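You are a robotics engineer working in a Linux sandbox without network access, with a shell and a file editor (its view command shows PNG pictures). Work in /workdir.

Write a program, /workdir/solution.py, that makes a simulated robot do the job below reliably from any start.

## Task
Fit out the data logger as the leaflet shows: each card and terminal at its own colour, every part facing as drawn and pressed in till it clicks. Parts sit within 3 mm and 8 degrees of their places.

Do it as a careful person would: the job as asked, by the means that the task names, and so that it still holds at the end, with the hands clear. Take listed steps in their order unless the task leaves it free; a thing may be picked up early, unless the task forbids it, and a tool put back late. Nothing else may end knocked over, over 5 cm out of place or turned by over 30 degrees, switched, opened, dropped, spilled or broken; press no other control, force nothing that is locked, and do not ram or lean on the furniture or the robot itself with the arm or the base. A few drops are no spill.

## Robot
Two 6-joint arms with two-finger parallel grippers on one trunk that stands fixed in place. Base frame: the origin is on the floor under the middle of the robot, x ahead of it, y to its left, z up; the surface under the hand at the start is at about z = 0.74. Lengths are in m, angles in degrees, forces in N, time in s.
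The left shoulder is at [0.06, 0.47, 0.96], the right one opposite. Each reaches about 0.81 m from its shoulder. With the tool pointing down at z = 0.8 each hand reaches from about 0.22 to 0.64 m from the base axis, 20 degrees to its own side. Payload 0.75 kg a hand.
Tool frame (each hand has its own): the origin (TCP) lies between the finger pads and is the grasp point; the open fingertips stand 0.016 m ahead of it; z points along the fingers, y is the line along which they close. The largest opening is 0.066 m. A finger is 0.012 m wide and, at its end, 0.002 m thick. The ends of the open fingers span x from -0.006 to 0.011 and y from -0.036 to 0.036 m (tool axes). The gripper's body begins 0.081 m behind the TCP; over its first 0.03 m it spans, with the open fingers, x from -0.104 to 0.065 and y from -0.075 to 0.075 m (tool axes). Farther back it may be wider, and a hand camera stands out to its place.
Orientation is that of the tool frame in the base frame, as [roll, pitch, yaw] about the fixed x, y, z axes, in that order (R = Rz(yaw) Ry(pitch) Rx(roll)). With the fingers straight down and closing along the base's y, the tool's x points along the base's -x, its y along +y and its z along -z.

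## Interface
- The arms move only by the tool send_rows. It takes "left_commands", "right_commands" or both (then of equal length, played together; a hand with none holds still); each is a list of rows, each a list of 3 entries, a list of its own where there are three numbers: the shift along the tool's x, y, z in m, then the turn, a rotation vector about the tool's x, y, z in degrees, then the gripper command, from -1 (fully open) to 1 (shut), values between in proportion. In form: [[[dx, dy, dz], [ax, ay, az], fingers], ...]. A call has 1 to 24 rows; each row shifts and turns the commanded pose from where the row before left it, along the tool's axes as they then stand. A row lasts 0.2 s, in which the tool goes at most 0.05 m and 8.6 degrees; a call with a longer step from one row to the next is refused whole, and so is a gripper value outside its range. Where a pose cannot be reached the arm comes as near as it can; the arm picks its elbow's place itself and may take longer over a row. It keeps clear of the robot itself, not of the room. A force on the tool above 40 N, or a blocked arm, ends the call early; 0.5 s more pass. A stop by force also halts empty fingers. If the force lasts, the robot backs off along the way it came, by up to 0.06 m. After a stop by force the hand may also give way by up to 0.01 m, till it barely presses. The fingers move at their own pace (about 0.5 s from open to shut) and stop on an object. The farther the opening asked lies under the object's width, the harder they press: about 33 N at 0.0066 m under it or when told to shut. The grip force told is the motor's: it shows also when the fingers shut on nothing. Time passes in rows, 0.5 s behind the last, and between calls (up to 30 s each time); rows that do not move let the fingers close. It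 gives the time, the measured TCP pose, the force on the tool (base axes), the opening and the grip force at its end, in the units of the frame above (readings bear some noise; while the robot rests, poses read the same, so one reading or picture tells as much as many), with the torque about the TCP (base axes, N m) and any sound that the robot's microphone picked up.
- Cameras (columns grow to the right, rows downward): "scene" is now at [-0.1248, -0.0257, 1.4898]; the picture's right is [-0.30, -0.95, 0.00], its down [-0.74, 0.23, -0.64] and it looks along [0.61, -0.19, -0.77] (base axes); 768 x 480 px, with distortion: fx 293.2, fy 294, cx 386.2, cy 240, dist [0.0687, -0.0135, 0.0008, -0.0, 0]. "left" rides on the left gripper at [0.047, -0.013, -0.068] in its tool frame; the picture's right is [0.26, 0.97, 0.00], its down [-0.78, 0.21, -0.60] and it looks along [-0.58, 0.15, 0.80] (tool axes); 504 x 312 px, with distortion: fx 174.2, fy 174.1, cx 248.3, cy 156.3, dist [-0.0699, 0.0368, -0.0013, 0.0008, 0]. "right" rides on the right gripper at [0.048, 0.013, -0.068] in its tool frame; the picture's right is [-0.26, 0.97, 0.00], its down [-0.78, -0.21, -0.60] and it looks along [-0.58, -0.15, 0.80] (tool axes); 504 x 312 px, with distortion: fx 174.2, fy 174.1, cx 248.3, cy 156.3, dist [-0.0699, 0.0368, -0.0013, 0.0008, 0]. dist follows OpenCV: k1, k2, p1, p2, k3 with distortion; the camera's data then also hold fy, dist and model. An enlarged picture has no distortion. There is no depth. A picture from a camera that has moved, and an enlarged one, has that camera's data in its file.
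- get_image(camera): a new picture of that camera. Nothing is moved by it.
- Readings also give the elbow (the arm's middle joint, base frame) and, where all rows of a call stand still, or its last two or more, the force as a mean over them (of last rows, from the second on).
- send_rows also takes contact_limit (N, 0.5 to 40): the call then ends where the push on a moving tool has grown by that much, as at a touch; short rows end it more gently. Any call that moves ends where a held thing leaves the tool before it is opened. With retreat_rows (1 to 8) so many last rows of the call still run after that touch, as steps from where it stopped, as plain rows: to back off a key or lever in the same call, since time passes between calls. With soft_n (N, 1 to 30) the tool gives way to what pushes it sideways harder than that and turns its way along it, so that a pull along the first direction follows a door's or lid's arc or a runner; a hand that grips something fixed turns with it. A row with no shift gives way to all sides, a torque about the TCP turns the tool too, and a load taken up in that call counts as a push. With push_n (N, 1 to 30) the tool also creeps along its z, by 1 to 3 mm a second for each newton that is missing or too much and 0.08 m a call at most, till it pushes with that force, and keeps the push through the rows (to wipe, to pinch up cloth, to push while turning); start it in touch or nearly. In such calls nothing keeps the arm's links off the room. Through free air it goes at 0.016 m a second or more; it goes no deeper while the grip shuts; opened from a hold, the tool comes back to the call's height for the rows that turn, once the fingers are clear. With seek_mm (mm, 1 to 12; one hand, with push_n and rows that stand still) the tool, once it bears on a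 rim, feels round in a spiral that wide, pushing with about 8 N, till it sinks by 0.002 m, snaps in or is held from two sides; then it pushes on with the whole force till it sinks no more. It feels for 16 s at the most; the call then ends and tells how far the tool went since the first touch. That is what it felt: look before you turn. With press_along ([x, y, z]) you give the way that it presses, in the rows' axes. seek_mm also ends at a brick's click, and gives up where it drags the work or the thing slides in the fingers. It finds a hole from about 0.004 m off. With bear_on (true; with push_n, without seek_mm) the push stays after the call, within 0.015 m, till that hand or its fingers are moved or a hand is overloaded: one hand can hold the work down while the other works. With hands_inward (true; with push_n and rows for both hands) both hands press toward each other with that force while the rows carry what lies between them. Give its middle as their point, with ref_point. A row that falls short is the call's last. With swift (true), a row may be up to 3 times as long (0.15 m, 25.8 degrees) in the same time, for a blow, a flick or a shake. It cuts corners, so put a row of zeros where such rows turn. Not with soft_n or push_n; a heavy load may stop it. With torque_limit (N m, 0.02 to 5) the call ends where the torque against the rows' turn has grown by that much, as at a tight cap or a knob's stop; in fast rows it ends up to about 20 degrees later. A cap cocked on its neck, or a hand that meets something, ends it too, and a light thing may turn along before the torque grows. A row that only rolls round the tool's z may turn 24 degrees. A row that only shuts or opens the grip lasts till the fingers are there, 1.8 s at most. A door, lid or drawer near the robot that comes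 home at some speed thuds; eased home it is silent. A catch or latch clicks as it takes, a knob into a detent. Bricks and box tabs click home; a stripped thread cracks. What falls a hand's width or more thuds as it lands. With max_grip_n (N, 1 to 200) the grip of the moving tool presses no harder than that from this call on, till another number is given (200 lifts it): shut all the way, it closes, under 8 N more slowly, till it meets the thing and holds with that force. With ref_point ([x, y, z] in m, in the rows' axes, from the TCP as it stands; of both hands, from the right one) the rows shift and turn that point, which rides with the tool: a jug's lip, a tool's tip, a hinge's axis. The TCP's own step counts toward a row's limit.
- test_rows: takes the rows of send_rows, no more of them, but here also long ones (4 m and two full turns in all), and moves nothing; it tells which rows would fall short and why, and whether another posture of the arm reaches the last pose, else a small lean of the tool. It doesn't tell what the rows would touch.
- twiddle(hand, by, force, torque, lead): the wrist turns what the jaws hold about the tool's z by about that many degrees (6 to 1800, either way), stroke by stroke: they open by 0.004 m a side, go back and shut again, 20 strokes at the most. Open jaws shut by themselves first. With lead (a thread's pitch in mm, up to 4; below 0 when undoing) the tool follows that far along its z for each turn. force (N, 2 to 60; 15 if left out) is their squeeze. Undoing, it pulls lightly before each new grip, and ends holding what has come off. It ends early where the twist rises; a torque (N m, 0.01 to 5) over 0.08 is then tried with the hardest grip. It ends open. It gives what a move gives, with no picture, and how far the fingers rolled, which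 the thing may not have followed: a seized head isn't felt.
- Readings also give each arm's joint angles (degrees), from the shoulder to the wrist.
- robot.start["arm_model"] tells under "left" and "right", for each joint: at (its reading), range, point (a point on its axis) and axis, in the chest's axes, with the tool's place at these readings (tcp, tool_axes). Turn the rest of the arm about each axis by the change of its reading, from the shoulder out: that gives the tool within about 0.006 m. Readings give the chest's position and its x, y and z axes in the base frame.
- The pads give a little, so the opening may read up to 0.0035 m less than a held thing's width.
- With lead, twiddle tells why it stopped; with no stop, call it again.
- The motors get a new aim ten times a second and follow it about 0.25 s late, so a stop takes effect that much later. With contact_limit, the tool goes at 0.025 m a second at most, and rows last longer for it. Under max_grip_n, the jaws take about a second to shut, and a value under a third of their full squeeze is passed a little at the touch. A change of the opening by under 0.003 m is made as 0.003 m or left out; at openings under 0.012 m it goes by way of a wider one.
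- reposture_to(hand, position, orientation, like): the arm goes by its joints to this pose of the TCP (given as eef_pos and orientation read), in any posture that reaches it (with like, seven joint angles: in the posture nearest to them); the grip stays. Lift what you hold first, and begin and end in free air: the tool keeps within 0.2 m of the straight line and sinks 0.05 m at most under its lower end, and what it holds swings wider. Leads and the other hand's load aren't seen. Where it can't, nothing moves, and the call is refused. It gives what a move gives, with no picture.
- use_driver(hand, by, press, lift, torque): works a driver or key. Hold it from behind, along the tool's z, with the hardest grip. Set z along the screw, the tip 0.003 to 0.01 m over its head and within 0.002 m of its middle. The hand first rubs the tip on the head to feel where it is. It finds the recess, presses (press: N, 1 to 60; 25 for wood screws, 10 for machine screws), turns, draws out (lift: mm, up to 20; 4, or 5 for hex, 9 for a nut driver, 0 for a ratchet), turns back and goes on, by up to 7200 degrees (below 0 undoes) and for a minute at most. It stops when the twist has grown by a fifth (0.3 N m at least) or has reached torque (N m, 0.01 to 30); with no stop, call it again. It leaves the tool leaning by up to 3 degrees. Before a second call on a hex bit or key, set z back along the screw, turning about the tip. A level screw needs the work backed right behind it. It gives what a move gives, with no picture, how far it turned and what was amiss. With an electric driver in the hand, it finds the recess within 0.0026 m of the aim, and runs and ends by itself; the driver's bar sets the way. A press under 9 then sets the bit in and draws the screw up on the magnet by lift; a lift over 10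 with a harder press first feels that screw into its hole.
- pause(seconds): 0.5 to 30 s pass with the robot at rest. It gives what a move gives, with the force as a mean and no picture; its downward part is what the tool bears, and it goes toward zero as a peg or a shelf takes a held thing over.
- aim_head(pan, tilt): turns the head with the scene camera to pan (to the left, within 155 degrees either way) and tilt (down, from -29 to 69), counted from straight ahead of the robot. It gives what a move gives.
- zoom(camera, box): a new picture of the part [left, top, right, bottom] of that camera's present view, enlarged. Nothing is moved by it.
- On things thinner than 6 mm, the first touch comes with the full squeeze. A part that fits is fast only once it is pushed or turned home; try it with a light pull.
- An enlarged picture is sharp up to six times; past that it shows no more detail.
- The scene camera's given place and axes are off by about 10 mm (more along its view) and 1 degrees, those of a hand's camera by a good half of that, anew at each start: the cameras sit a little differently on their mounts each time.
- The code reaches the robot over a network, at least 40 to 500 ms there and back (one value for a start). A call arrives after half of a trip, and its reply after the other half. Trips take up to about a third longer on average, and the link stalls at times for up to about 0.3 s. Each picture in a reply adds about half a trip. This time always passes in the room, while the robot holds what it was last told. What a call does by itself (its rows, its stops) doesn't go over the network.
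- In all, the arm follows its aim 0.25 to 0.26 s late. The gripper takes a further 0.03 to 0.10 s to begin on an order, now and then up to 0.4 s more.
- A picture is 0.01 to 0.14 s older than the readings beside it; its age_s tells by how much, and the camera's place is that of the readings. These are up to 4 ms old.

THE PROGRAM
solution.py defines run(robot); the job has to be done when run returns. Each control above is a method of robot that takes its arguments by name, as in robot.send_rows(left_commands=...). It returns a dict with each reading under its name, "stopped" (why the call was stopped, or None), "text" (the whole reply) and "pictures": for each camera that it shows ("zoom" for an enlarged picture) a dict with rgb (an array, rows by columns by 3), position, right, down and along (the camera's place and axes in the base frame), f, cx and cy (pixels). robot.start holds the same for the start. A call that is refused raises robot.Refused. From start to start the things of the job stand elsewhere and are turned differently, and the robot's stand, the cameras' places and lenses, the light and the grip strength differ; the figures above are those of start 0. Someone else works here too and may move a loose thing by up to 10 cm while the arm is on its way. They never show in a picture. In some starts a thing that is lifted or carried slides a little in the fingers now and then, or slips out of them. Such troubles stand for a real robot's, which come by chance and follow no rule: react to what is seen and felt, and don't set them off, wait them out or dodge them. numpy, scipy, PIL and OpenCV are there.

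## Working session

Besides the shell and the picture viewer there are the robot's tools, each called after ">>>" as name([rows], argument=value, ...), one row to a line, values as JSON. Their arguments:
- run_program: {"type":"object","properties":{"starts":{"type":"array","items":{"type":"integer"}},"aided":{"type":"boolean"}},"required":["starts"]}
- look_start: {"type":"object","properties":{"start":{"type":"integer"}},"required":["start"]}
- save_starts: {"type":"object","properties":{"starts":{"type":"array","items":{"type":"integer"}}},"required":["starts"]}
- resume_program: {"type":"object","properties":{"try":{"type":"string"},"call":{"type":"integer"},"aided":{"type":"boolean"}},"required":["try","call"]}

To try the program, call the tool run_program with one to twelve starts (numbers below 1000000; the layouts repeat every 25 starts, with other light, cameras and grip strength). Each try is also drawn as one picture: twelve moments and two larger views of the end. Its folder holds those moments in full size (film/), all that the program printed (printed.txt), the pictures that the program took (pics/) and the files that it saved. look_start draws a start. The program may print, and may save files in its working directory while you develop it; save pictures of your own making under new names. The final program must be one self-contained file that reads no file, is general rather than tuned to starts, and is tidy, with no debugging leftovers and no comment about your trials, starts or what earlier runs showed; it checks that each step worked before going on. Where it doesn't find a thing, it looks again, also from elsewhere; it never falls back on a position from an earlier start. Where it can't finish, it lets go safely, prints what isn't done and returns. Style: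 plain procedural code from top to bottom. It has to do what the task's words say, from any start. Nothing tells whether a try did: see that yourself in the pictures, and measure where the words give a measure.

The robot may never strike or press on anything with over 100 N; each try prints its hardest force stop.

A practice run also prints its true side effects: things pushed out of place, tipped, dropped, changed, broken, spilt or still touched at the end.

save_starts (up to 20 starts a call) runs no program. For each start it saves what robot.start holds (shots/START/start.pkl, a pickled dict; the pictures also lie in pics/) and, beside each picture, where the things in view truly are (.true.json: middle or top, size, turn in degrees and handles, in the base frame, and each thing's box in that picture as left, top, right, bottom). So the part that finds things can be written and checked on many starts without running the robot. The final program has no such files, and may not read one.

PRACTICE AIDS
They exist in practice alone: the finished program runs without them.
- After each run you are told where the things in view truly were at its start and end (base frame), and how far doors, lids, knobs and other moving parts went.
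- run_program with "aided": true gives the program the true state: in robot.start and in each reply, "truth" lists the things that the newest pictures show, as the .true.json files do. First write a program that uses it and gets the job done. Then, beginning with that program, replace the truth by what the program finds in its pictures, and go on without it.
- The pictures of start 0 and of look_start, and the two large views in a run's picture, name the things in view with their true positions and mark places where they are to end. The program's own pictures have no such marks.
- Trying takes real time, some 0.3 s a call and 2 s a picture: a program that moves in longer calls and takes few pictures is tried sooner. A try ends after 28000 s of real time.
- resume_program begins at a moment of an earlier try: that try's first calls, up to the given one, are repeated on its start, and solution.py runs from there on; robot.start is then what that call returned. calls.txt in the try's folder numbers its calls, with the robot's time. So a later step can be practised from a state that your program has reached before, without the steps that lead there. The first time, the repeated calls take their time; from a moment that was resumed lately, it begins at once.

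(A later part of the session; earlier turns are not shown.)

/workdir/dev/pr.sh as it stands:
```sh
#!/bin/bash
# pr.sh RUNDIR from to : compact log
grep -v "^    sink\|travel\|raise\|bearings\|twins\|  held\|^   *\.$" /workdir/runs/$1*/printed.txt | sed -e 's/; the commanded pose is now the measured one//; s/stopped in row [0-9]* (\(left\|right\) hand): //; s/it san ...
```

```bash
cd /workdir; dev/pr.sh 022_start0 1 150
```

```text
 mount left [-3.9 5.7 10.8 -0.2 0. 0.2] 0.93
 mount right [-0.9 8.4 -9.2 -0.1 0. -0. ] 0.93
 [0] [1] chassis [542.3 -55.6 749.9] [-0.3 0.2 -0.6] 0.67
 [2] scores memory card [0.66]
 found memory card 0.66 [542.5 169.6 795.7] [-0. 0. -0.] True inf
 scores two way terminal [0.77 0.65 0.6 0.44 0.45 0.43]
 found two way terminal 0.77 [ 266.4 -135.4 746.3] [ 2. -91. 2.] False 0.8
 scores power card [0.73 0.73]
 found power card 0.73 [541.5 129.6 796.4] [ 0. 0. -1.] True inf
 scores three way terminal [0.75 0.46 0.78]
 found three way terminal 0.79 [ 427.6 -154.7 754.3] [ 40. -84. 40.] False 0.0
 scores input card [0.68 0.68]
 found input card 0.68 [541.6 90. 796. ] [ 1. -0. 0.] True inf
 scores radio module [0.74 0.42 0.46 0.36 0.41 0.39]
 found radio module 0.74 [ 531.4 -187.4 760.2] [ -40. -102. 102.] False inf
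 scores processor card [0.73]
 found processor card 0.73 [542.7 209.7 796.2] [-0. -0. -1.] True inf
 scores card retainer [0.76 0.16 0.52 0.21 0.73 0.18 0.32 0.16 0.11]
 found card retainer 0.78 [ 561.6 -318. 753. ] [ 0. -0. -31.] False inf
 scores four way terminal [0.62 0.38 0.27 0.47 0.36 0.62 0.17]
 found four way terminal 0.63 [ 441.2 -285.5 754.4] [103. -38. 104.] False 8.5
== memory card
-- call 31 cpu 41
 [105] scores memory card [0.66]
 found memory card 0.66 [542.5 169.6 795.6] [-0. 0. -0.] True inf
 plan memory card 10.7 0.9 0 [565. -19. 776.]
 left tips [-6. 0. 62.] closing [ 0. -1. 0.] along [ 0.74 -0.01 -0.67] [ 0.74 -0.01 -0.67] x up 0.74
 [108] seen [-0.7 0.3 1.8 0.5 0.3 -0. ] [0.76] 0.75
 at grip [-0.2 0.2 0.6] [0.4 0.8 0.1]
 gripped 12.7 of 14
 misfit [ 1.7 51.4] [-0.3 -1. 0.5]
 misfit [ 2.3 23.4] [ 0.8 1.1 -0. ]
 at rim [0.6 0.8]
 sunk to [ 1.7 17.6]
 stop: sank [-5.1 8.2 1.1]
 misfit [ 0.7 -3. ] [ 1.2 -1.4 0.1]
-- call 82 cpu 43
 [115] scores memory card [0.55]
 found memory card 0.55 [557.1 -19.3 820.1] [ 1. -2. -1.] True inf
 plan memory card 2.3 1.3 0 home
 right tips [-6. 0. 62.] closing [ 0. -1. 0.] along [ 0.69 0. -0.72] [ 0.67 -0.01 -0.74] x up 0.69
 [118] seen [ 1.9 0.1 -1.1 -0.4 -0.3 0.2] [0.83] 0.81
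 at grip [-0.8 1.1 -1.4] [-0.6 0.7 -0.4]
 gripped 12.7 of 14
 misfit [10. 45.8] [ 1.1 -4.8 0.5]
 misfit [ 3.4 32.4] [ 0.6 -3.2 0.3]
 at rim [0.4 0.9]
 sunk to [ 2.9 20.8]
 heard snap
 stop: sank [-3.9 -3.5 1.6]
 [123] [124] seated memory card [ 0.1 0.6 -0.1 -0.9 -0. 0.1] 0.71
== input card
-- call 128 cpu 46
 [125] scores input card [0.69]
 found input card 0.69 [541.4 89.8 796. ] [ 1. -0. 0.] True inf
 plan input card 9.9 2.6 0 home
 left tips [-12. 0. 66.] closing [-1. 0. 0.] along [ 0. -0.8 -0.6] [-0.01 -0.81 -0.59] x up 0.8
 [128] seen [ 0. 0.1 0.6 -1.2 0.5 -0.3] [0.67] 0.73
 at grip [-0.5 -0. -0.7] [0.2 0.3 0.1]
 gripped 31.1 of 32
 misfit [ 5.7 45.9] [-3.3 0.4 -0.6]
 misfit [ 1.3 33.4] [-0.2 -0.1 -0.1]
 at rim [ 1.7 -0.6]
 sunk to [ 1.7 20. ]
 stop: sank [ 6.7 -2.4 3.2]
 misfit [0.3 7. ] [ 1.4 0.3 -0.1]
-- call 185 cpu 48
 [135] scores input card [0.68]
 found input card 0.68 [559.4 -48.1 823.4] [ 1. -1. -0.] True inf
 heard snap
 stop: None [-3. -2. 24.7]
 pressed [12.5 12.7 -6.3]
 [138] [139] seated input card [ 0. 0.7 -0.3 -1. 0.2 -0.1] 0.72
== processor card
-- call 200 cpu 50
 [140] scores processor card [0.73]
 found processor card 0.73 [542.6 209.5 796.1] [-0. -0. -1.] True inf
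 plan processor card 3.8 1.2 0 home
 left tips [-18. 0. 62.] closing [ 0. -1. 0.] along [ 0.75 -0.01 -0.67] [ 0.74 -0.01 -0.67] x up 0.75
 [143] seen [-0.9 0.2 2.1 0.2 0.5 0.1] [0.63] 0.66
 at grip [ 0.3 -0. 0.3] [0.2 0.3 0.3]
 gripped 13.0 of 14
 misfit [ 2. 52.4] [-0.1 -0.8 0. ]
 misfit [ 2.4 31.6] [ 0.2 0.8 -0.2]
 at rim [0.5 1.2]
 sunk to [ 1.8 24.2]
 heard snap
 stop: sank [-3. 6.9 0.8]
 [148] [149] seated processor card [-0. -0.8 -0.2 2.1 0.2 0.1] 0.61
== power card
-- call 254 cpu 52
 [150] scores power card [0.7]
 found power card 0.7 [541.2 131.1 796.9] [-2. -0. -1.] True inf
 plan power card 3.0 1.2 0 home
 left tips [-18. 0. 62.] closing [ 0. -1. 0.] along [ 0.75 -0.04 -0.66] [ 0.74 -0.01 -0.67] x up 0.75
 [153] seen [ 0.3 0.2 0.1 -0.3 0.4 0.3] [0.79] 0.78
 at grip [-0.1 -0.3 -0.5] [ 0.1 0.4 -0. ]
 gripped 13.0 of 14
 misfit [ 4. 46.7] [ 0. 3.5 -0.8]
 misfit [ 1.5 31.9] [0.7 1.1 0.4]
 at rim [ 0.5 -0.1]
 sunk to [ 1.4 24.8]
 stop: sank [-2.6 6.8 -0.3]
 misfit [0.7 4.1] [ 1.2 -3.1 -0.2]
-- call 303 cpu 55
 [160] scores power card [0.62]
 found power card 0.62 [557.7 7.7 823.2] [ 1. -3. -0.] True inf
 stop: None [-6. 7.2 23.7]
 pressed [ 17.9 -10.3 -5.1]
-- call 316 cpu 56
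 [163] scores power card [0.75]
 found power card 0.75 [557.4 7.5 823.3] [ 1. -3. -0.] True inf
 stop: None [-8.6 7.4 25.5]
 pressed [ 17.5 -11.4 -1.2]
 [166] [167] seated power card [ 0. -0.8 1.2 1.3 -1. 0.2] 0.7
== card retainer
-- call 337 cpu 57
 [168] scores card retainer [0.77]
 found card retainer 0.77 [ 561.7 -318.4 753. ] [ 0. -0. -31.] False inf
 plan card retainer 10.8 0.0 0 [320. 0. 740.]
 right tips [0. 0. 5.] closing [1. 0. 0.] along [ 0.01 0. -1. ] [ 0. 0. -1.] x up 0.0
 [170] seen [ 0.8 0.2 -0.1 0. 0.2 -0.3] [0.87] 0.83
 at grip [-0.1 0.6 -1. ] [-0.1 0. 0.2]
 gripped 13.0 of 14
 misfit [ 1.5 27. ] [-0.5 0.2 -0.5]
 down [ 1.6 -2.1] [ -7.9 -14. 18.5]
 stop: the force on the tool passed its limit at 40 N [-2.1 -4.8 0.9]
-- call 375 cpu 58
 [172] scores card retainer [0.77]
 found card retainer 0.77 [319.9 -0.9 745.8] [-0. 1. -0.] False inf
 plan card retainer 5.6 1.7 0 home
 right tips [ 0. -54. 5.] closing [-1. 0. 0.] along [-0.01 0.74 -0.68] [ 0.01 0.74 -0.67] x up -0.74
 [174] seen [-0.1 -0.5 -2.4 0.3 -1.3 0.2] [0.75] 0.75
 at grip [0.1 0.3 0.5] [-0.1 0.2 0.6]
 gripped 13.2 of 14
 misfit [ 5.1 30.9] [ 0.5 0.1 -0.8]
 misfit [ 1.3 16.4] [-0.1 -0. -0.1]
 at rim [ 0.9 -0.3]
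 sunk to [0.7 1.9]
 stop: None [-13. -14.8 14.1]
 misfit [6.4 0.2] [ 3.5 0.1 -2.8]
 misfit [ 2.4 13.3] [ 0. -0.1 0. ]
 at rim [0.9 0.5]
 sunk to [1.6 7.4]
 stop: sank [-9.9 -4.5 0.6]
 misfit [1.3 2.5] [ 3.4 -0.4 0.5]
-- call 450 cpu 61
 [185] scores card retainer [0.77]
 found card retainer 0.77 [586.6 -33.1 840.8] [ 3. -1. 1.] True inf
 stop: None [-1.6 -1.5 25.3]
```

View /workdir/runs/022_start0/film.png

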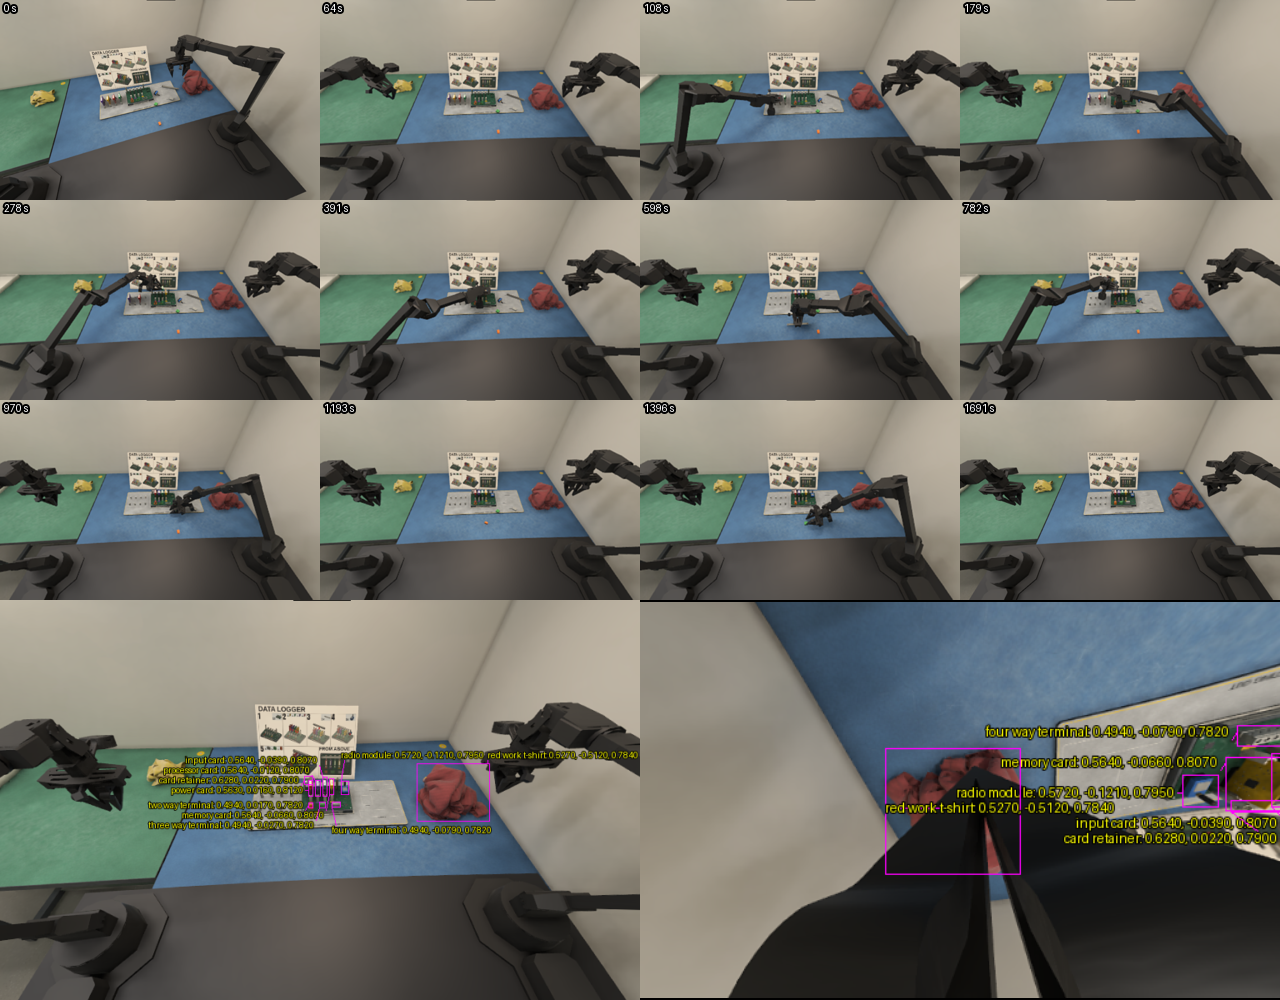

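```bash
cd /workdir; dev/pr.sh 022_start1 1 260
```

```text
 mount left [-1.4 1.5 -0. 0.3 0.4 -0.2] 0.9
 mount right [ 0.6 4.4 -2.9 -0. -0.2 -0.3] 0.93
 [0] [1] chassis [547. -3.4 745.1] [-0.4 -0.1 0.3] 0.63
 [2] scores memory card [0.68]
 found memory card 0.68 [541.5 222.7 795.8] [ 0. -0. 0.] True inf
 scores two way terminal [0.81 0.64]
 found two way terminal 0.81 [ 439.4 -214.3 754.2] [ 57. -76. 57.] False 0.0
 scores power card [0.76 0.76]
 found power card 0.76 [541.1 182.5 796.1] [-0. -0. 0.] True inf
 scores three way terminal [0.73 0.46 0.76 0.57]
 found three way terminal 0.77 [458.3 -69.2 754.2] [ 5. -90. 5.] False 21.9
 scores input card [0.73 0.73]
 found input card 0.73 [541.1 142.4 796.4] [ 0. -0. 0.] True inf
 scores radio module [0.76 0.49 0.57 0.44 0.4 ]
 found radio module 0.76 [ 651.3 -334.2 752.1] [-90. -5. 5.] False inf
 scores processor card [0.79]
 found processor card 0.79 [540.6 262.5 796.2] [-0. -0. 0.] True inf
 scores card retainer [0.74 0.47 0.22 0.19 0.12 0.39 0.31 0.14]
 found card retainer 0.75 [ 656.1 -190.1 753.4] [ 0. -0. -167.] False inf
 scores four way terminal [0.69 0.45 0.41]
 found four way terminal 0.7 [ 442.3 -277.5 754.4] [-122. -10. -123.] False 11.7
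== memory card
-- call 30 cpu 40
 [82] scores memory card [0.69]
 found memory card 0.69 [541.7 222.7 795.6] [ 0. -0. 0.] True inf
 plan memory card 4.4 1.2 0 home
 left tips [-18. 0. 62.] closing [ 0. -1. 0.] along [ 0.75 0.01 -0.66] [ 0.74 0. -0.67] x up 0.75
 [85] seen [-1.5 -0.2 1.8 0.1 0.7 0.2] [0.74] 0.74
 at grip [-0.6 1.9 -2.6] [0.3 0.6 0.6]
 gripped 12.8 of 14
 misfit [ 2.4 47. ] [-0.4 2.5 0.5]
 misfit [ 1.8 31.7] [0.6 1.1 0.5]
 at rim [1.3 0.3]
 sunk to [ 1.6 23.7]
 stop: sank [-4.7 8.6 -0.1]
 misfit [0.4 4.9] [ 1.4 -1.9 0.2]
-- call 78 cpu 42
 [92] scores memory card [0.59]
 found memory card 0.59 [560.2 -22.6 824.2] [ 1. -2. 0.] True inf
 heard snap
 stop: None [-7.7 -5.6 24.6]
 pressed [13.5 14.5 -4. ]
 [95] [96] seated memory card [-0. 0.1 0.1 0. -0.6 -0.3] 0.75
== input card
-- call 93 cpu 43
 [97] scores input card [0.72]
 found input card 0.72 [540.7 142.2 797. ] [0. 0. 0.] True inf
 plan input card 2.8 1.0 0 home
 left tips [-18. 0. 62.] closing [ 0. -1. 0.] along [ 0.67 0.01 -0.74] [ 0.67 0. -0.74] x up 0.67
 [100] seen [ 0.3 0.2 -0.3 -0.1 0.1 0.1] [0.75] 0.73
 at grip [-1.4 0.5 -1.3] [0.6 1.2 0.6]
 gripped 12.8 of 14
 misfit [ 2.7 51.4] [-0.4 -1.4 -0.3]
 misfit [ 1.1 33.1] [-0.1 0.1 0.1]
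 at rim [0.3 1.2]
 sunk to [ 2.1 24. ]
 heard snap
 stop: sank [-3.3 5. 1.4]
 [105] [106] seated input card [ 0. -0.8 -0.2 1.3 0.2 -0.1] 0.71
== processor card
-- call 147 cpu 46
 [107] scores processor card [0.8]
 found processor card 0.8 [540.8 262.4 796.2] [-0. -0. 0.] True inf
 plan processor card 2.3 1.0 0 home
 left tips [-18. 0. 62.] closing [ 0. -1. 0.] along [ 0.59 0. -0.81] [ 0.59 0. -0.81] x up 0.59
-- call 153 cpu 46
 scores processor card [0.8]
 found processor card 0.8 [540.9 262.4 796.2] [-0. -0. 0.] True inf
 plan processor card 2.4 1.0 0 home
 left tips [-18. 0. 62.] closing [0. 1. 0.] along [ 0.59 0. -0.81] [ 0.59 0. -0.81] x up -0.59
-- call 160 cpu 47
 scores processor card [0.8]
 found processor card 0.8 [540.8 262.4 796.2] [-0. 0. 0.] True inf
 scores processor card [0.54]
 found processor card 0.54 [546. 259.5 791.3] [-0. 0. -0.] True inf
 plan processor card 4.3 3.0 0 home
 left tips [-18. 0. 62.] closing [ 0. -1. 0.] along [ 0.59 -0. -0.81] [ 0.59 0. -0.81] x up 0.59
-- call 173 cpu 47
 scores processor card [0.78]
 found processor card 0.78 [544.2 263.8 792.7] [-0. -0. 0.] True inf
 scores processor card [0.59]
 found processor card 0.59 [543.9 249.1 796.2] [-0. -0. -1.] False inf
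 plan processor card 4.3 3.0 0 home
 left tips [-18. 0. 62.] closing [0. 1. 0.] along [ 0.59 -0.01 -0.81] [ 0.59 0. -0.81] x up -0.59
-- call 186 cpu 48
 scores processor card [0.44]
 scores processor card [0.46]
 scores processor card [0.19 0.2 0.2 0.25 0.2 0.2 0.21 0.23 0.24]
 scores processor card [0.29 0.18 0.27 0.06 0.16 0.34 0.28 0.3 0.36 0.18 0.29 0.15]
 found processor card 0.44 [540.3 262.1 796.7] [ 0. -0. 0.] True inf
 [168] scores processor card [0.61]
 found processor card 0.61 [539.3 261.8 794.9] [ 0. -0. -0.] True inf
 plan processor card 5.9 2.2 0 home
 left tips [-12. 0. 66.] closing [-1. 0. 0.] along [-0. -0.67 -0.74] [ 0. -0.67 -0.74] x up 0.67
-- call 206 cpu 66
 scores processor card [0.79]
 found processor card 0.79 [540.9 262.4 796.2] [ 0. -0. 0.] True inf
 scores processor card [0.55]
 found processor card 0.55 [539.5 262.6 794.6] [-0. -0. -1.] True inf
 plan processor card 6.0 2.2 0 home
 left tips [-12. 0. 66.] closing [ 1. 0. -0.] along [-0.01 -0.67 -0.74] [ 0. -0.67 -0.74] x up -0.67
-- call 219 cpu 67
 scores processor card [0.79]
 found processor card 0.79 [541. 262.5 796. ] [-0. -0. 0.] True inf
 scores processor card [0.59]
 found processor card 0.59 [539.6 262.4 794.1] [-0. -0. 0.] True inf
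 plan processor card 6.3 5.0 0 home
 left tips [-18. 0. 62.] closing [ 0. -1. 0.] along [ 0.59 0. -0.81] [ 0.59 0. -0.81] x up 0.59
-- call 232 cpu 68
 scores processor card [0.79]
 found processor card 0.79 [541.3 262.6 795.7] [-0. -0. 0.] True inf
 scores processor card [0.55]
 found processor card 0.55 [539.7 262.6 794.3] [-0. -0. -0.] True inf
 plan processor card 6.4 5.0 0 home
 left tips [-18. 0. 62.] closing [0. 1. 0.] along [ 0.59 -0. -0.81] [ 0.59 0. -0.81] x up -0.59
-- call 245 cpu 69
 scores processor card [0.8]
 found processor card 0.8 [541.2 262.6 795.8] [-0. -0. 0.] True inf
 scores processor card [0.58]
 found processor card 0.58 [539.5 262.7 794.3] [-0. -0. -0.] True inf
 plan processor card 7.1 0.0 0 [545. 222. 748.]
 left tips [-6. 0. 62.] closing [0. 1. 0.] along [ 0. -0. -1.] [ 0. 0. -1.] x up -0.0
-- call 258 cpu 70
 scores processor card [0.79]
 found processor card 0.79 [541.1 262.5 795.8] [-0. -0. 0.] True inf
 scores processor card [0.57]
 found processor card 0.57 [539.8 262.8 794.3] [-0. -0. 0.] True inf
 plan processor card 7.1 0.0 0 [545. 222. 748.]
 left tips [-6. 0. 62.] closing [ 0. -1. 0.] along [ 0. -0. -1.] [ 0. 0. -1.] x up 0.0
-- call 271 cpu 71
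 scores processor card [0.8]
 found processor card 0.8 [541.3 262.6 795.7] [-0. -0. 0.] True inf
 scores processor card [0.59]
 found processor card 0.59 [539.4 262.8 794.2] [-0. -0. -0.] True inf
 plan processor card 7.5 3.0 0 home
 left tips [-18. 0. 62.] closing [0. 1. 0.] along [ 0.87 -0. -0.5 ] [ 0.87 0.01 -0.5 ] x up -0.87
-- call 284 cpu 72
 scores processor card [0.79]
 found processor card 0.79 [541.2 262.5 795.8] [-0. -0. 0.] True inf
 scores processor card [0.58]
 found processor card 0.58 [539.3 262.9 794.2] [-0. -0. 0.] True inf
 plan processor card 7.5 3.0 0 home
 left tips [-18. 0. 62.] closing [ 0. -1. 0.] along [ 0.87 0. -0.5 ] [ 0.87 0.01 -0.5 ] x up 0.87
-- call 297 cpu 73
 scores processor card [0.8]
 found processor card 0.8 [541.1 262.5 795.9] [-0. -0. 0.] True inf
 [201] scores processor card [0.52]
 found processor card 0.52 [540.2 264. 798.3] [-0. -0. -0.] True inf
 plan processor card 7.9 4.2 0 home
 left tips [-12. 0. 66.] closing [-1. 0. 0.] along [ 0. -0.67 -0.74] [ 0. -0.67 -0.74] x up 0.67
-- call 314 cpu 75
 scores processor card [0.79]
 found processor card 0.79 [540.2 262.1 796.9] [ 0. -0. 0.] True inf
 scores processor card [0.57]
 found processor card 0.57 [540.2 263.5 798.4] [-0. -0. 1.] True inf
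 plan processor card 8.0 4.2 0 home
 left tips [-12. 0. 66.] closing [ 1. 0. -0.] along [ 0.01 -0.67 -0.74] [ 0. -0.67 -0.74] x up -0.67
== power card
-- call 329 cpu 76
 scores power card [0.77]
 found power card 0.77 [541. 182.2 796.5] [-0. -0. 0.] True inf
 plan power card 1.0 0.4 0 home
 left tips [-6. 0. 62.] closing [ 0. -1. 0.] along [ 0.5 0. -0.86] [ 0.5 0. -0.87] x up 0.5
-- call 337 cpu 76
 scores power card [0.76]
 found power card 0.76 [540.4 182.1 797. ] [-0. 0. 0.] True inf
 plan power card 1.1 0.4 0 home
 left tips [-6. 0. 62.] closing [0. 1. 0.] along [ 0.5 0. -0.87] [ 0.5 0. -0.87] x up -0.5
-- call 345 cpu 77
 scores power card [0.77]
 found power card 0.77 [540. 181.9 797.5] [-0. 0. 0.] True inf
 scores power card [0.]
 scores power card [0. 0. 0. 0. 0.01 0. 0. ]
 scores power card [0. 0. 0. 0. 0. 0. 0. 0.01 0. 0.04 0.02 0. 0. 0. ]
 plan power card 3.0 2.4 0 home
 left tips [-6. 0. 62.] closing [ 0. -1. 0.] along [ 0.5 0. -0.87] [ 0.5 0. -0.87] x up 0.5
-- call 384 cpu 85
 scores power card [0.77]
 found power card 0.77 [539.6 181.9 797.8] [-0. 0. 0.] True inf
 scores power card [0.]
 scores power card [0. 0. 0. 0. 0. 0. 0. 0. 0. 0.04 0. 0. 0. 0. ]
 scores power card [0. 0. 0. 0. 0. 0. 0. 0. 0. 0. 0. 0.]
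 plan power card 3.1 1.2 0 home
 left tips [-6. 0. 62.] closing [0. 1. 0.] along [ 0.81 0. -0.59] [ 0.81 0. -0.59] x up -0.81
-- call 431 cpu 94
 scores power card [0.76]
 found power card 0.76 [539.2 181.7 798.2] [-0. 0. 0.] True inf
 [316] scores power card [0.]
 scores power card [0. 0. 0. 0. 0. 0. 0.]
 scores power card [0. 0. 0. 0.03 0.02 0. 0. 0. 0. 0. 0.06 0. 0. 0. ]
 plan power card 3.1 1.2 0 home
 left tips [-6. 0. 62.] closing [ 0. -1. 0.] along [ 0.81 0. -0.59] [ 0.81 0. -0.59] x up 0.81
-- call 475 cpu 103
 scores power card [0.77]
 found power card 0.77 [539. 181.6 798.5] [-0. 0. 0.] True inf
 scores power card [0.]
 scores power card [0. 0. 0. 0. 0. 0.]
 scores power card [0. 0. 0. 0. 0. 0. 0. 0. 0. 0. 0. 0. 0. 0.]
 plan power card 3.1 2.4 0 home
 left tips [-6. 0. 62.] closing [0. 1. 0.] along [ 0.5 0. -0.87] [ 0.5 0. -0.87] x up -0.5
-- call 514 cpu 112
 scores power card [0.77]
 found power card 0.77 [539. 181.7 798.5] [ 0. -0. 0.] True inf
 scores power card [0.34]
 scores power card [0. 0.02 0. 0. 0. 0. 0. 0. 0.02 0. 0. 0. ]
 scores power card [0. 0. 0. 0. 0. 0.01 0.02 0. 0. 0. 0. 0. ]
 plan power card 5.0 4.4 0 home
 left tips [-6. 0. 62.] closing [ 0. -1. 0.] along [ 0.5 0. -0.87] [ 0.5 0. -0.87] x up 0.5
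-- call 557 cpu 119
 scores power card [0.77]
 found power card 0.77 [539.2 181.7 798.4] [ 0. -0. 0.] True inf
 scores power card [0.]
 scores power card [0. 0. 0. 0. 0. 0. 0. 0. 0.04 0. 0. 0. ]
 scores power card [0. 0. 0. 0. 0. 0. 0. 0. 0. 0. 0. 0.01 0. 0. ]
 plan power card 5.1 3.3 0 home
 left tips [-6. 0. 62.] closing [0. 1. 0.] along [ 0.81 0. -0.59] [ 0.81 0. -0.59] x up -0.81
-- call 600 cpu 128
 scores power card [0.78]
 found power card 0.78 [539.1 181.7 798.4] [ 0. -0. 0.] True inf
 scores power card [0.]
 scores power card [0. 0. 0. 0. 0. 0. 0. 0. 0.]
 scores power card [0. 0. 0. 0. 0. 0. 0. 0. 0. 0. 0. 0. 0. 0.]
 plan power card 5.1 3.3 0 home
 left tips [-6. 0. 62.] closing [ 0. -1. 0.] along [ 0.81 0. -0.59] [ 0.81 0. -0.59] x up 0.81
-- call 638 cpu 138
 scores power card [0.77]
 found power card 0.77 [539. 181.7 798.5] [-0. -0. 0.] True inf
 scores power card [0.31]
 scores power card [0. 0. 0.04 0. 0. 0. 0. 0. 0. 0. 0. ]
 scores power card [0.03 0. 0. 0. 0.02 0. 0. 0. 0. 0. 0. 0. 0. 0. ]
 plan power card 5.1 4.4 0 home
 left tips [-6. 0. 62.] closing [0. 1. 0.] along [ 0.5 0. -0.87] [ 0.5 0. -0.87] x up -0.5
-- call 671 cpu 147
 scores power card [0.78]
 found power card 0.78 [539. 181.7 798.5] [-0. -0. 0.] True inf
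 plan power card 5.3 2.0 0 home
 left tips [-12. 0. 66.] closing [-1. 0. 0.] along [ 0. -0.59 -0.81] [ 0. -0.59 -0.81] x up 0.59
-- call 688 cpu 148
 scores power card [0.78]
 found power card 0.78 [538.6 181.6 798.8] [-0. 0. 0.] True inf
 plan power card 5.3 2.0 0 home
 left tips [-12. 0. 66.] closing [ 1. 0. -0.] along [ 0. -0.59 -0.81] [ 0. -0.59 -0.81] x up -0.59
-- call 705 cpu 150
 scores power card [0.78]
 found power card 0.78 [538.4 181.5 799.1] [-0. 0. 0.] True inf
 plan power card 6.1 0.0 0 [545. 222. 748.]
 left tips [-6. 0. 62.] closing [ 0. -1. 0.] along [-0. -0. -1.] [ 0. 0. -1.] x up -0.0
-- call 722 cpu 151
 scores power card [0.78]
 found power card 0.78 [538.3 181.5 799.2] [-0. 0. 0.] True inf
 plan power card 6.1 0.0 0 [545. 222. 748.]
 left tips [-6. 0. 62.] closing [0. 1. 0.] along [ 0.1 0. -0.99] [ 0.1 0. -0.99] x up -0.1
== card retainer
-- call 739 cpu 152
 scores card retainer [0.13]
 scores card retainer [0.2 0.11 0.23 0.23 0.24 0.08 0.14 0.09 0.22 0.21 0.18 0.23 0.24 0.17]
== radio module
-- call 755 cpu 178
 scores radio module [0.76]
 found radio module 0.76 [ 651.4 -334.3 752.1] [-90. -5. 5.] False inf
```

```bash
cd /workdir; grep -n "call 147 \|call 153 \|call 173 " runs/022_start1/printed.txt; awk '/-- call 93 /,/-- call 186 /' runs/022_start1/printed.txt | grep -v "^    sink" | cut -c1-200 | tail -75; sed -n 140,160p runs/022_start1/calls.txt | cut -c1-300
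```

```text
160:-- call 147 cpu 46
167:-- call 153 cpu 46
186:-- call 173 cpu 47
-- call 93 cpu 43
 [97]  scores input card [0.72]
  found input card 0.72 [540.7 142.2 797. ] [0. 0. 0.] True inf
  plan input card 2.8 1.0 0 home
    left tips [-18.   0.  62.] closing [ 0. -1.  0.] along [ 0.67  0.01 -0.74] [ 0.67  0.   -0.74] x up 0.67
  travel left [ 46.  32.  95. -56.  35. -97.] lift 5 short 0
 [99]  bearings left [-0.2 -0.1  1.2 -0.   0.   0.2] 0.56 prior [2.8 3.6 4.2 0.9 0.6 0.9]
 [100]  seen [ 0.3  0.2 -0.3 -0.1  0.1  0.1] [0.75] 0.73
  at grip [-1.4  0.5 -1.3] [0.6 1.2 0.6]
  gripped 12.8 of 14
    raise [512.5 142.8 832.8] [ 4.3 -3.3 -4. ]
    raise [511.8 143.9 843.2] [ 3.2 -2.8 -4.5]
    raise [511.1 145.9 852.3] [-0.2 -0.2 -2.9]
    raise [511.4 147.4 856.7] [ 2.2 -1.6 -4.1]
  travel left [  54.   52.   49.  -40.   58. -115.] lift 10 short 0
 [101]  bearings left [ 0.6 -0.8 -1.2  0.3  0.  -0.1] 0.56 prior [2.3 2.4 3.5 0.7 0.6 0.6]
 [102]  held [ 1.3 -0.   0.6 -0.9  1.4  0.1] 0.73
  misfit [ 2.7 51.4] [-0.4 -1.4 -0.3]
 [103]  bearings left [-0.3 -0.2 -0.2  0.1 -0.   0. ] 0.54 prior [0.8 0.9 1.1 0.3 0.3 0.3]
 [104]  held [ 0.  -0.  -0.1  0.1 -0.1  0. ] 0.73
  misfit [ 1.1 33.1] [-0.1  0.1  0.1]
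  at rim [0.3 1.2]
  sunk to [ 2.1 24. ]
  heard snap
  stop: stopped in row 6 (left hand): it sank and bears again, or is held from two sides; the commanded pose is now the measured one [-3.3  5.   1.4]
  travel left [ -3. -21. 118.  -1.  83.  -7.] lift 46 short -3.2
 [105] [106]  seated input card [ 0.  -0.8 -0.2  1.3  0.2 -0.1] 0.71
== processor card
-- call 147 cpu 46
 [107]  scores processor card [0.8]
  found processor card 0.8 [540.8 262.4 796.2] [-0. -0.  0.] True inf
  plan processor card 2.3 1.0 0 home
    left tips [-18.   0.  62.] closing [ 0. -1.  0.] along [ 0.59  0.   -0.81] [ 0.59  0.   -0.81] x up 0.59
  travel left [  31.   21.  110.  -47.   24. -114.] lift 5 short 0
  travel left [ -3. -21. 118.  -1.  83.  -7.] lift 0 short 0
-- call 153 cpu 46
  scores processor card [0.8]
  found processor card 0.8 [540.9 262.4 796.2] [-0. -0.  0.] True inf
  plan processor card 2.4 1.0 0 home
    left tips [-18.   0.  62.] closing [0. 1. 0.] along [ 0.59  0.   -0.81] [ 0.59  0.   -0.81] x up -0.59
  travel left [ 31.  21. 109. -46.  24.  65.] lift 10 short 0
  travel left [ -3. -21. 118.  -1.  83.  -7.] lift 0 short 0
-- call 160 cpu 47
  scores processor card [0.8]
  found processor card 0.8 [540.8 262.4 796.2] [-0.  0.  0.] True inf
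  travel left [26.  5. 94. -1. 80.  7.] lift 0 short 0
  travel right [36. 35. 58.  1. 87.  5.] lift 0 short 0
  scores processor card [0.54]
  found processor card 0.54 [546.  259.5 791.3] [-0.  0. -0.] True inf
  travel right [ -2. -22. 118.   1.  84.  -2.] lift 0 short 0
  plan processor card 4.3 3.0 0 home
    left tips [-18.   0.  62.] closing [ 0. -1.  0.] along [ 0.59 -0.   -0.81] [ 0.59  0.   -0.81] x up 0.59
  travel left [  31.   22.  109.  -47.   24. -114.] lift 5 short 0
  travel left [ -3. -21. 118.  -1.  83.  -7.] lift 0 short 0
-- call 173 cpu 47
  scores processor card [0.78]
  found processor card 0.78 [544.2 263.8 792.7] [-0. -0.  0.] True inf
  travel left [26.  6. 94. -1. 80.  7.] lift 0 short 0
  travel right [36. 35. 58.  1. 87.  5.] lift 0 short 0
  scores processor card [0.59]
  found processor card 0.59 [543.9 249.1 796.2] [-0. -0. -1.] False inf
  travel right [ -2. -22. 118.   1.  84.  -2.] lift 0 short 0
  plan processor card 4.3 3.0 0 home
    left tips [-18.   0.  62.] closing [0. 1. 0.] along [ 0.59 -0.01 -0.81] [ 0.59  0.   -0.81] x up -0.59
  travel left [ 32.  22. 107. -44.  25.  63.] lift 5 short 0
  travel left [ -3. -21. 118.  -1.  83.  -7.] lift 0 short 0
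-- call 186 cpu 48
140 211.7 s send_rows
141 217.2 s send_rows
142 218.0 s reposture_to
143 219.3 s send_rows
144 221.3 s send_rows
145 226.7 s send_rows
146 229.3 s send_rows
147 229.3 s zoom
148 229.9 s zoom
149 231.7 s send_rows
150 233.6 s send_rows
151 236.3 s send_rows
152 239.4 s send_rows
153 242.9 s send_rows
154 243.0 s zoom
155 244.6 s send_rows
156 245.4 s send_rows
157 246.8 s send_rows
158 250.9 s send_rows
159 252.3 s send_rows
160 254.1 s send_rows
```

```bash
cd /workdir; awk '/-- call 93 /,/-- call 153 /' runs/022_start1/printed.txt | cut -c1-200 | tail -55
```

```text
    sink [ 0.2 -2.2] [-0.2  0.1 -2.2] [0.4 0.6 0.6] [-2.1  2.5  1.2] [ 0.  -0.5 -0.5  0.  -0.3 -0.5]
    sink [ 0.7 10. ] [-0.7  0.1 10. ] [0.6 0.9 0.3] [-2.6  2.8  1.9] [-0.1 -0.3 -0.5 -0.5 -0.4  0.3]
    sink [0.8 3.6] [-0.7 -0.1  3.6] [0.8 0.9 0.2] [-3.4  2.9  1.6] [-0.2 -0.5 -0.4 -0.4 -0.6  0.2]
    sink [0.8 0.8] [-0.8  0.1  0.8] [0.9 1.  0.2] [-3.3  4.3  1.2] [-0.2 -0.5 -0.4 -0.7 -0.7  0.7]
    sink [2.4 0.8] [ 0.2 -2.3  0.8] [0.1 0.8 0.2] [-2.3  2.3  2.1] [-0.2 -0.5 -0.4 -0.5 -0.2  0.2]
    sink [1.6 0.6] [ 0.7 -1.4  0.6] [ 0.4  0.6 -0. ] [-2.6  2.7  0.9] [-0.1 -0.5 -0.4 -0.1  0.2  0.3]
    sink [1.8 1.2] [ 1.6 -0.6  1.2] [0.2 0.3 0.5] [0.4 0.8 0.6] [ 0.  -0.5 -0.4  0.5  0.4 -0.6]
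    sink [1.4 0.8] [1.4 0.2 0.8] [0.5 0.4 0.6] [ 0.4 -0.2  0.4] [ 0.1 -0.5 -0.4  0.6  0.4 -0.5]
    sink [1.  0.7] [1.  0.1 0.7] [0.6 0.4 0.6] [0.7 1.3 1.6] [ 0.1 -0.5 -0.4  0.8  0.4 -0.7]
    sink [ 1.5 -1.3] [-1.4  0.5 -1.3] [0.6 1.2 0.6] [-1.4 -0.1 -0.2] [ 0.2 -0.5 -0.4 -0.4  0.5  0.3]
  at grip [-1.4  0.5 -1.3] [0.6 1.2 0.6]
  gripped 12.8 of 14
    raise [512.5 142.8 832.8] [ 4.3 -3.3 -4. ]
    raise [511.8 143.9 843.2] [ 3.2 -2.8 -4.5]
    raise [511.1 145.9 852.3] [-0.2 -0.2 -2.9]
    raise [511.4 147.4 856.7] [ 2.2 -1.6 -4.1]
  travel left [  54.   52.   49.  -40.   58. -115.] lift 10 short 0
 [101]  bearings left [ 0.6 -0.8 -1.2  0.3  0.  -0.1] 0.56 prior [2.3 2.4 3.5 0.7 0.6 0.6]
 [102]  held [ 1.3 -0.   0.6 -0.9  1.4  0.1] 0.73
  misfit [ 2.7 51.4] [-0.4 -1.4 -0.3]
    sink [ 1.7 10.1] [ 0.1  1.5 10.7] [-0.2 -0.8 -0.3] [-6.5  8.   0.2] [-0.  -0.3 -1.3  0.   0.2 -0.1]
    sink [1.6 3. ] [ 0.7 -1.3  3.3] [-0.3 -0.4 -0.4] [-5.3  8.1  0.7] [-0.  -0.7 -0.4 -0.3 -0.   0.4]
    sink [1.4 2.9] [ 0.7 -1.1  3.2] [-0.3 -0.4 -0.3] [ 0.3 -2.1  0.9] [-0.  -0.6 -0.5 -0.2  0.2  0.4]
    sink [0.8 0.7] [-0.3  0.7  0.8] [ 0.  -0.1  0.1] [-5.5  7.8  0.3] [-0.  -0.6 -0.4 -0.2 -0.2  0.3]
    sink [0.8 0.6] [-0.3  0.7  0.7] [ 0.  -0.1  0.1] [-4.6  7.  -0.3] [-0.1 -0.5 -0.6 -0.1 -0.3  0.2]
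    sink [ 0.6 -0.4] [-0.2  0.5 -0.4] [0.1 0.  0.2] [-4.1  5.   0.5] [-0.1 -0.7 -0.4 -0.2 -0.5  0.2]
 [103]  bearings left [-0.3 -0.2 -0.2  0.1 -0.   0. ] 0.54 prior [0.8 0.9 1.1 0.3 0.3 0.3]
 [104]  held [ 0.  -0.  -0.1  0.1 -0.1  0. ] 0.73
  misfit [ 1.1 33.1] [-0.1  0.1  0.1]
    sink [1.  4.3] [0.  1.  4.4] [0.2 0.1 0.2] [-5.6  6.6  1.1] [-0.1 -0.6 -0.6 -0.1 -0.4  0. ]
    sink [0.7 2.6] [ 0.3 -0.5  2.7] [0.1 0.2 0.2] [-4.7  5.5  2.4] [-0.  -0.8  0.  -0.3 -0.8  0.2]
    sink [3.1 2.9] [ 0.8 -2.9  2.9] [-0.4 -0.  -0.2] [ 1.1 -2.4  1.2] [-0.  -0.5 -0.3 -0.3 -0.   0.2]
    sink [0.8 0.2] [-0.2 -0.7  0.3] [ 0.2  0.2 -0.2] [-3.9  5.8  0.2] [-0.  -0.7 -0.3 -0.3  0.1  0.4]
    sink [ 0.3 -0.3] [ 0.  -0.1 -0.2] [0.  0.2 0.4] [ 1.6 -4.8  2. ] [-0.1 -0.7 -0.4 -0.2  0.1 -0.2]
  at rim [0.3 1.2]
    sink [ 0.4 25.8] [ 0.1 -0.1 25.9] [0.  0.1 0.4] [ 0.7 -0.7  2.5] [-0.1 -0.4 -0.6 -0.1 -0.  -0.2]
    sink [ 0.7 24.5] [ 0.1 -0.4 24.5] [-0.1 -0.   0.4] [ 0.  -2.2  3.8] [-0.2 -0.2 -0.7 -0.   0.  -0.4]
    sink [ 0.9 24. ] [ 0.4 -0.7 24.1] [ 0.3 -0.1 -0.1] [-7.1  9.6  6.4] [-0.2 -0.2 -0.5 -0.1 -0.1  0.4]
    sink [ 1.2 23.9] [ 0.6 -0.9 24. ] [ 0.3 -0.2 -0.2] [-2.9  2.   6.6] [-0.2  0.1 -0.6 -0.  -0.1  0.5]
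    sink [ 1.5 23.8] [ 1. -1. 24.] [ 0.3 -0.3 -0.2] [-3.2  3.5  7.3] [-0.2  0.3 -0.5  0.1 -0.2  0.7]
    sink [ 2.1 24. ] [ 1.4 -1.4 24.3] [ 0.4 -0.5 -0.2] [-7.2  5.9  9.6] [-0.3  0.4 -0.4  0.2 -0.3  0.7]
  sunk to [ 2.1 24. ]
  heard snap
  stop: stopped in row 6 (left hand): it sank and bears again, or is held from two sides; the commanded pose is now the measured one [-3.3  5.   1.4]
  travel left [ -3. -21. 118.  -1.  83.  -7.] lift 46 short -3.2
 [105] [106]  seated input card [ 0.  -0.8 -0.2  1.3  0.2 -0.1] 0.71
== processor card
-- call 147 cpu 46
 [107]  scores processor card [0.8]
  found processor card 0.8 [540.8 262.4 796.2] [-0. -0.  0.] True inf
  plan processor card 2.3 1.0 0 home
    left tips [-18.   0.  62.] closing [ 0. -1.  0.] along [ 0.59  0.   -0.81] [ 0.59  0.   -0.81] x up 0.59
  travel left [  31.   21.  110.  -47.   24. -114.] lift 5 short 0
  travel left [ -3. -21. 118.  -1.  83.  -7.] lift 0 short 0
-- call 153 cpu 46
```

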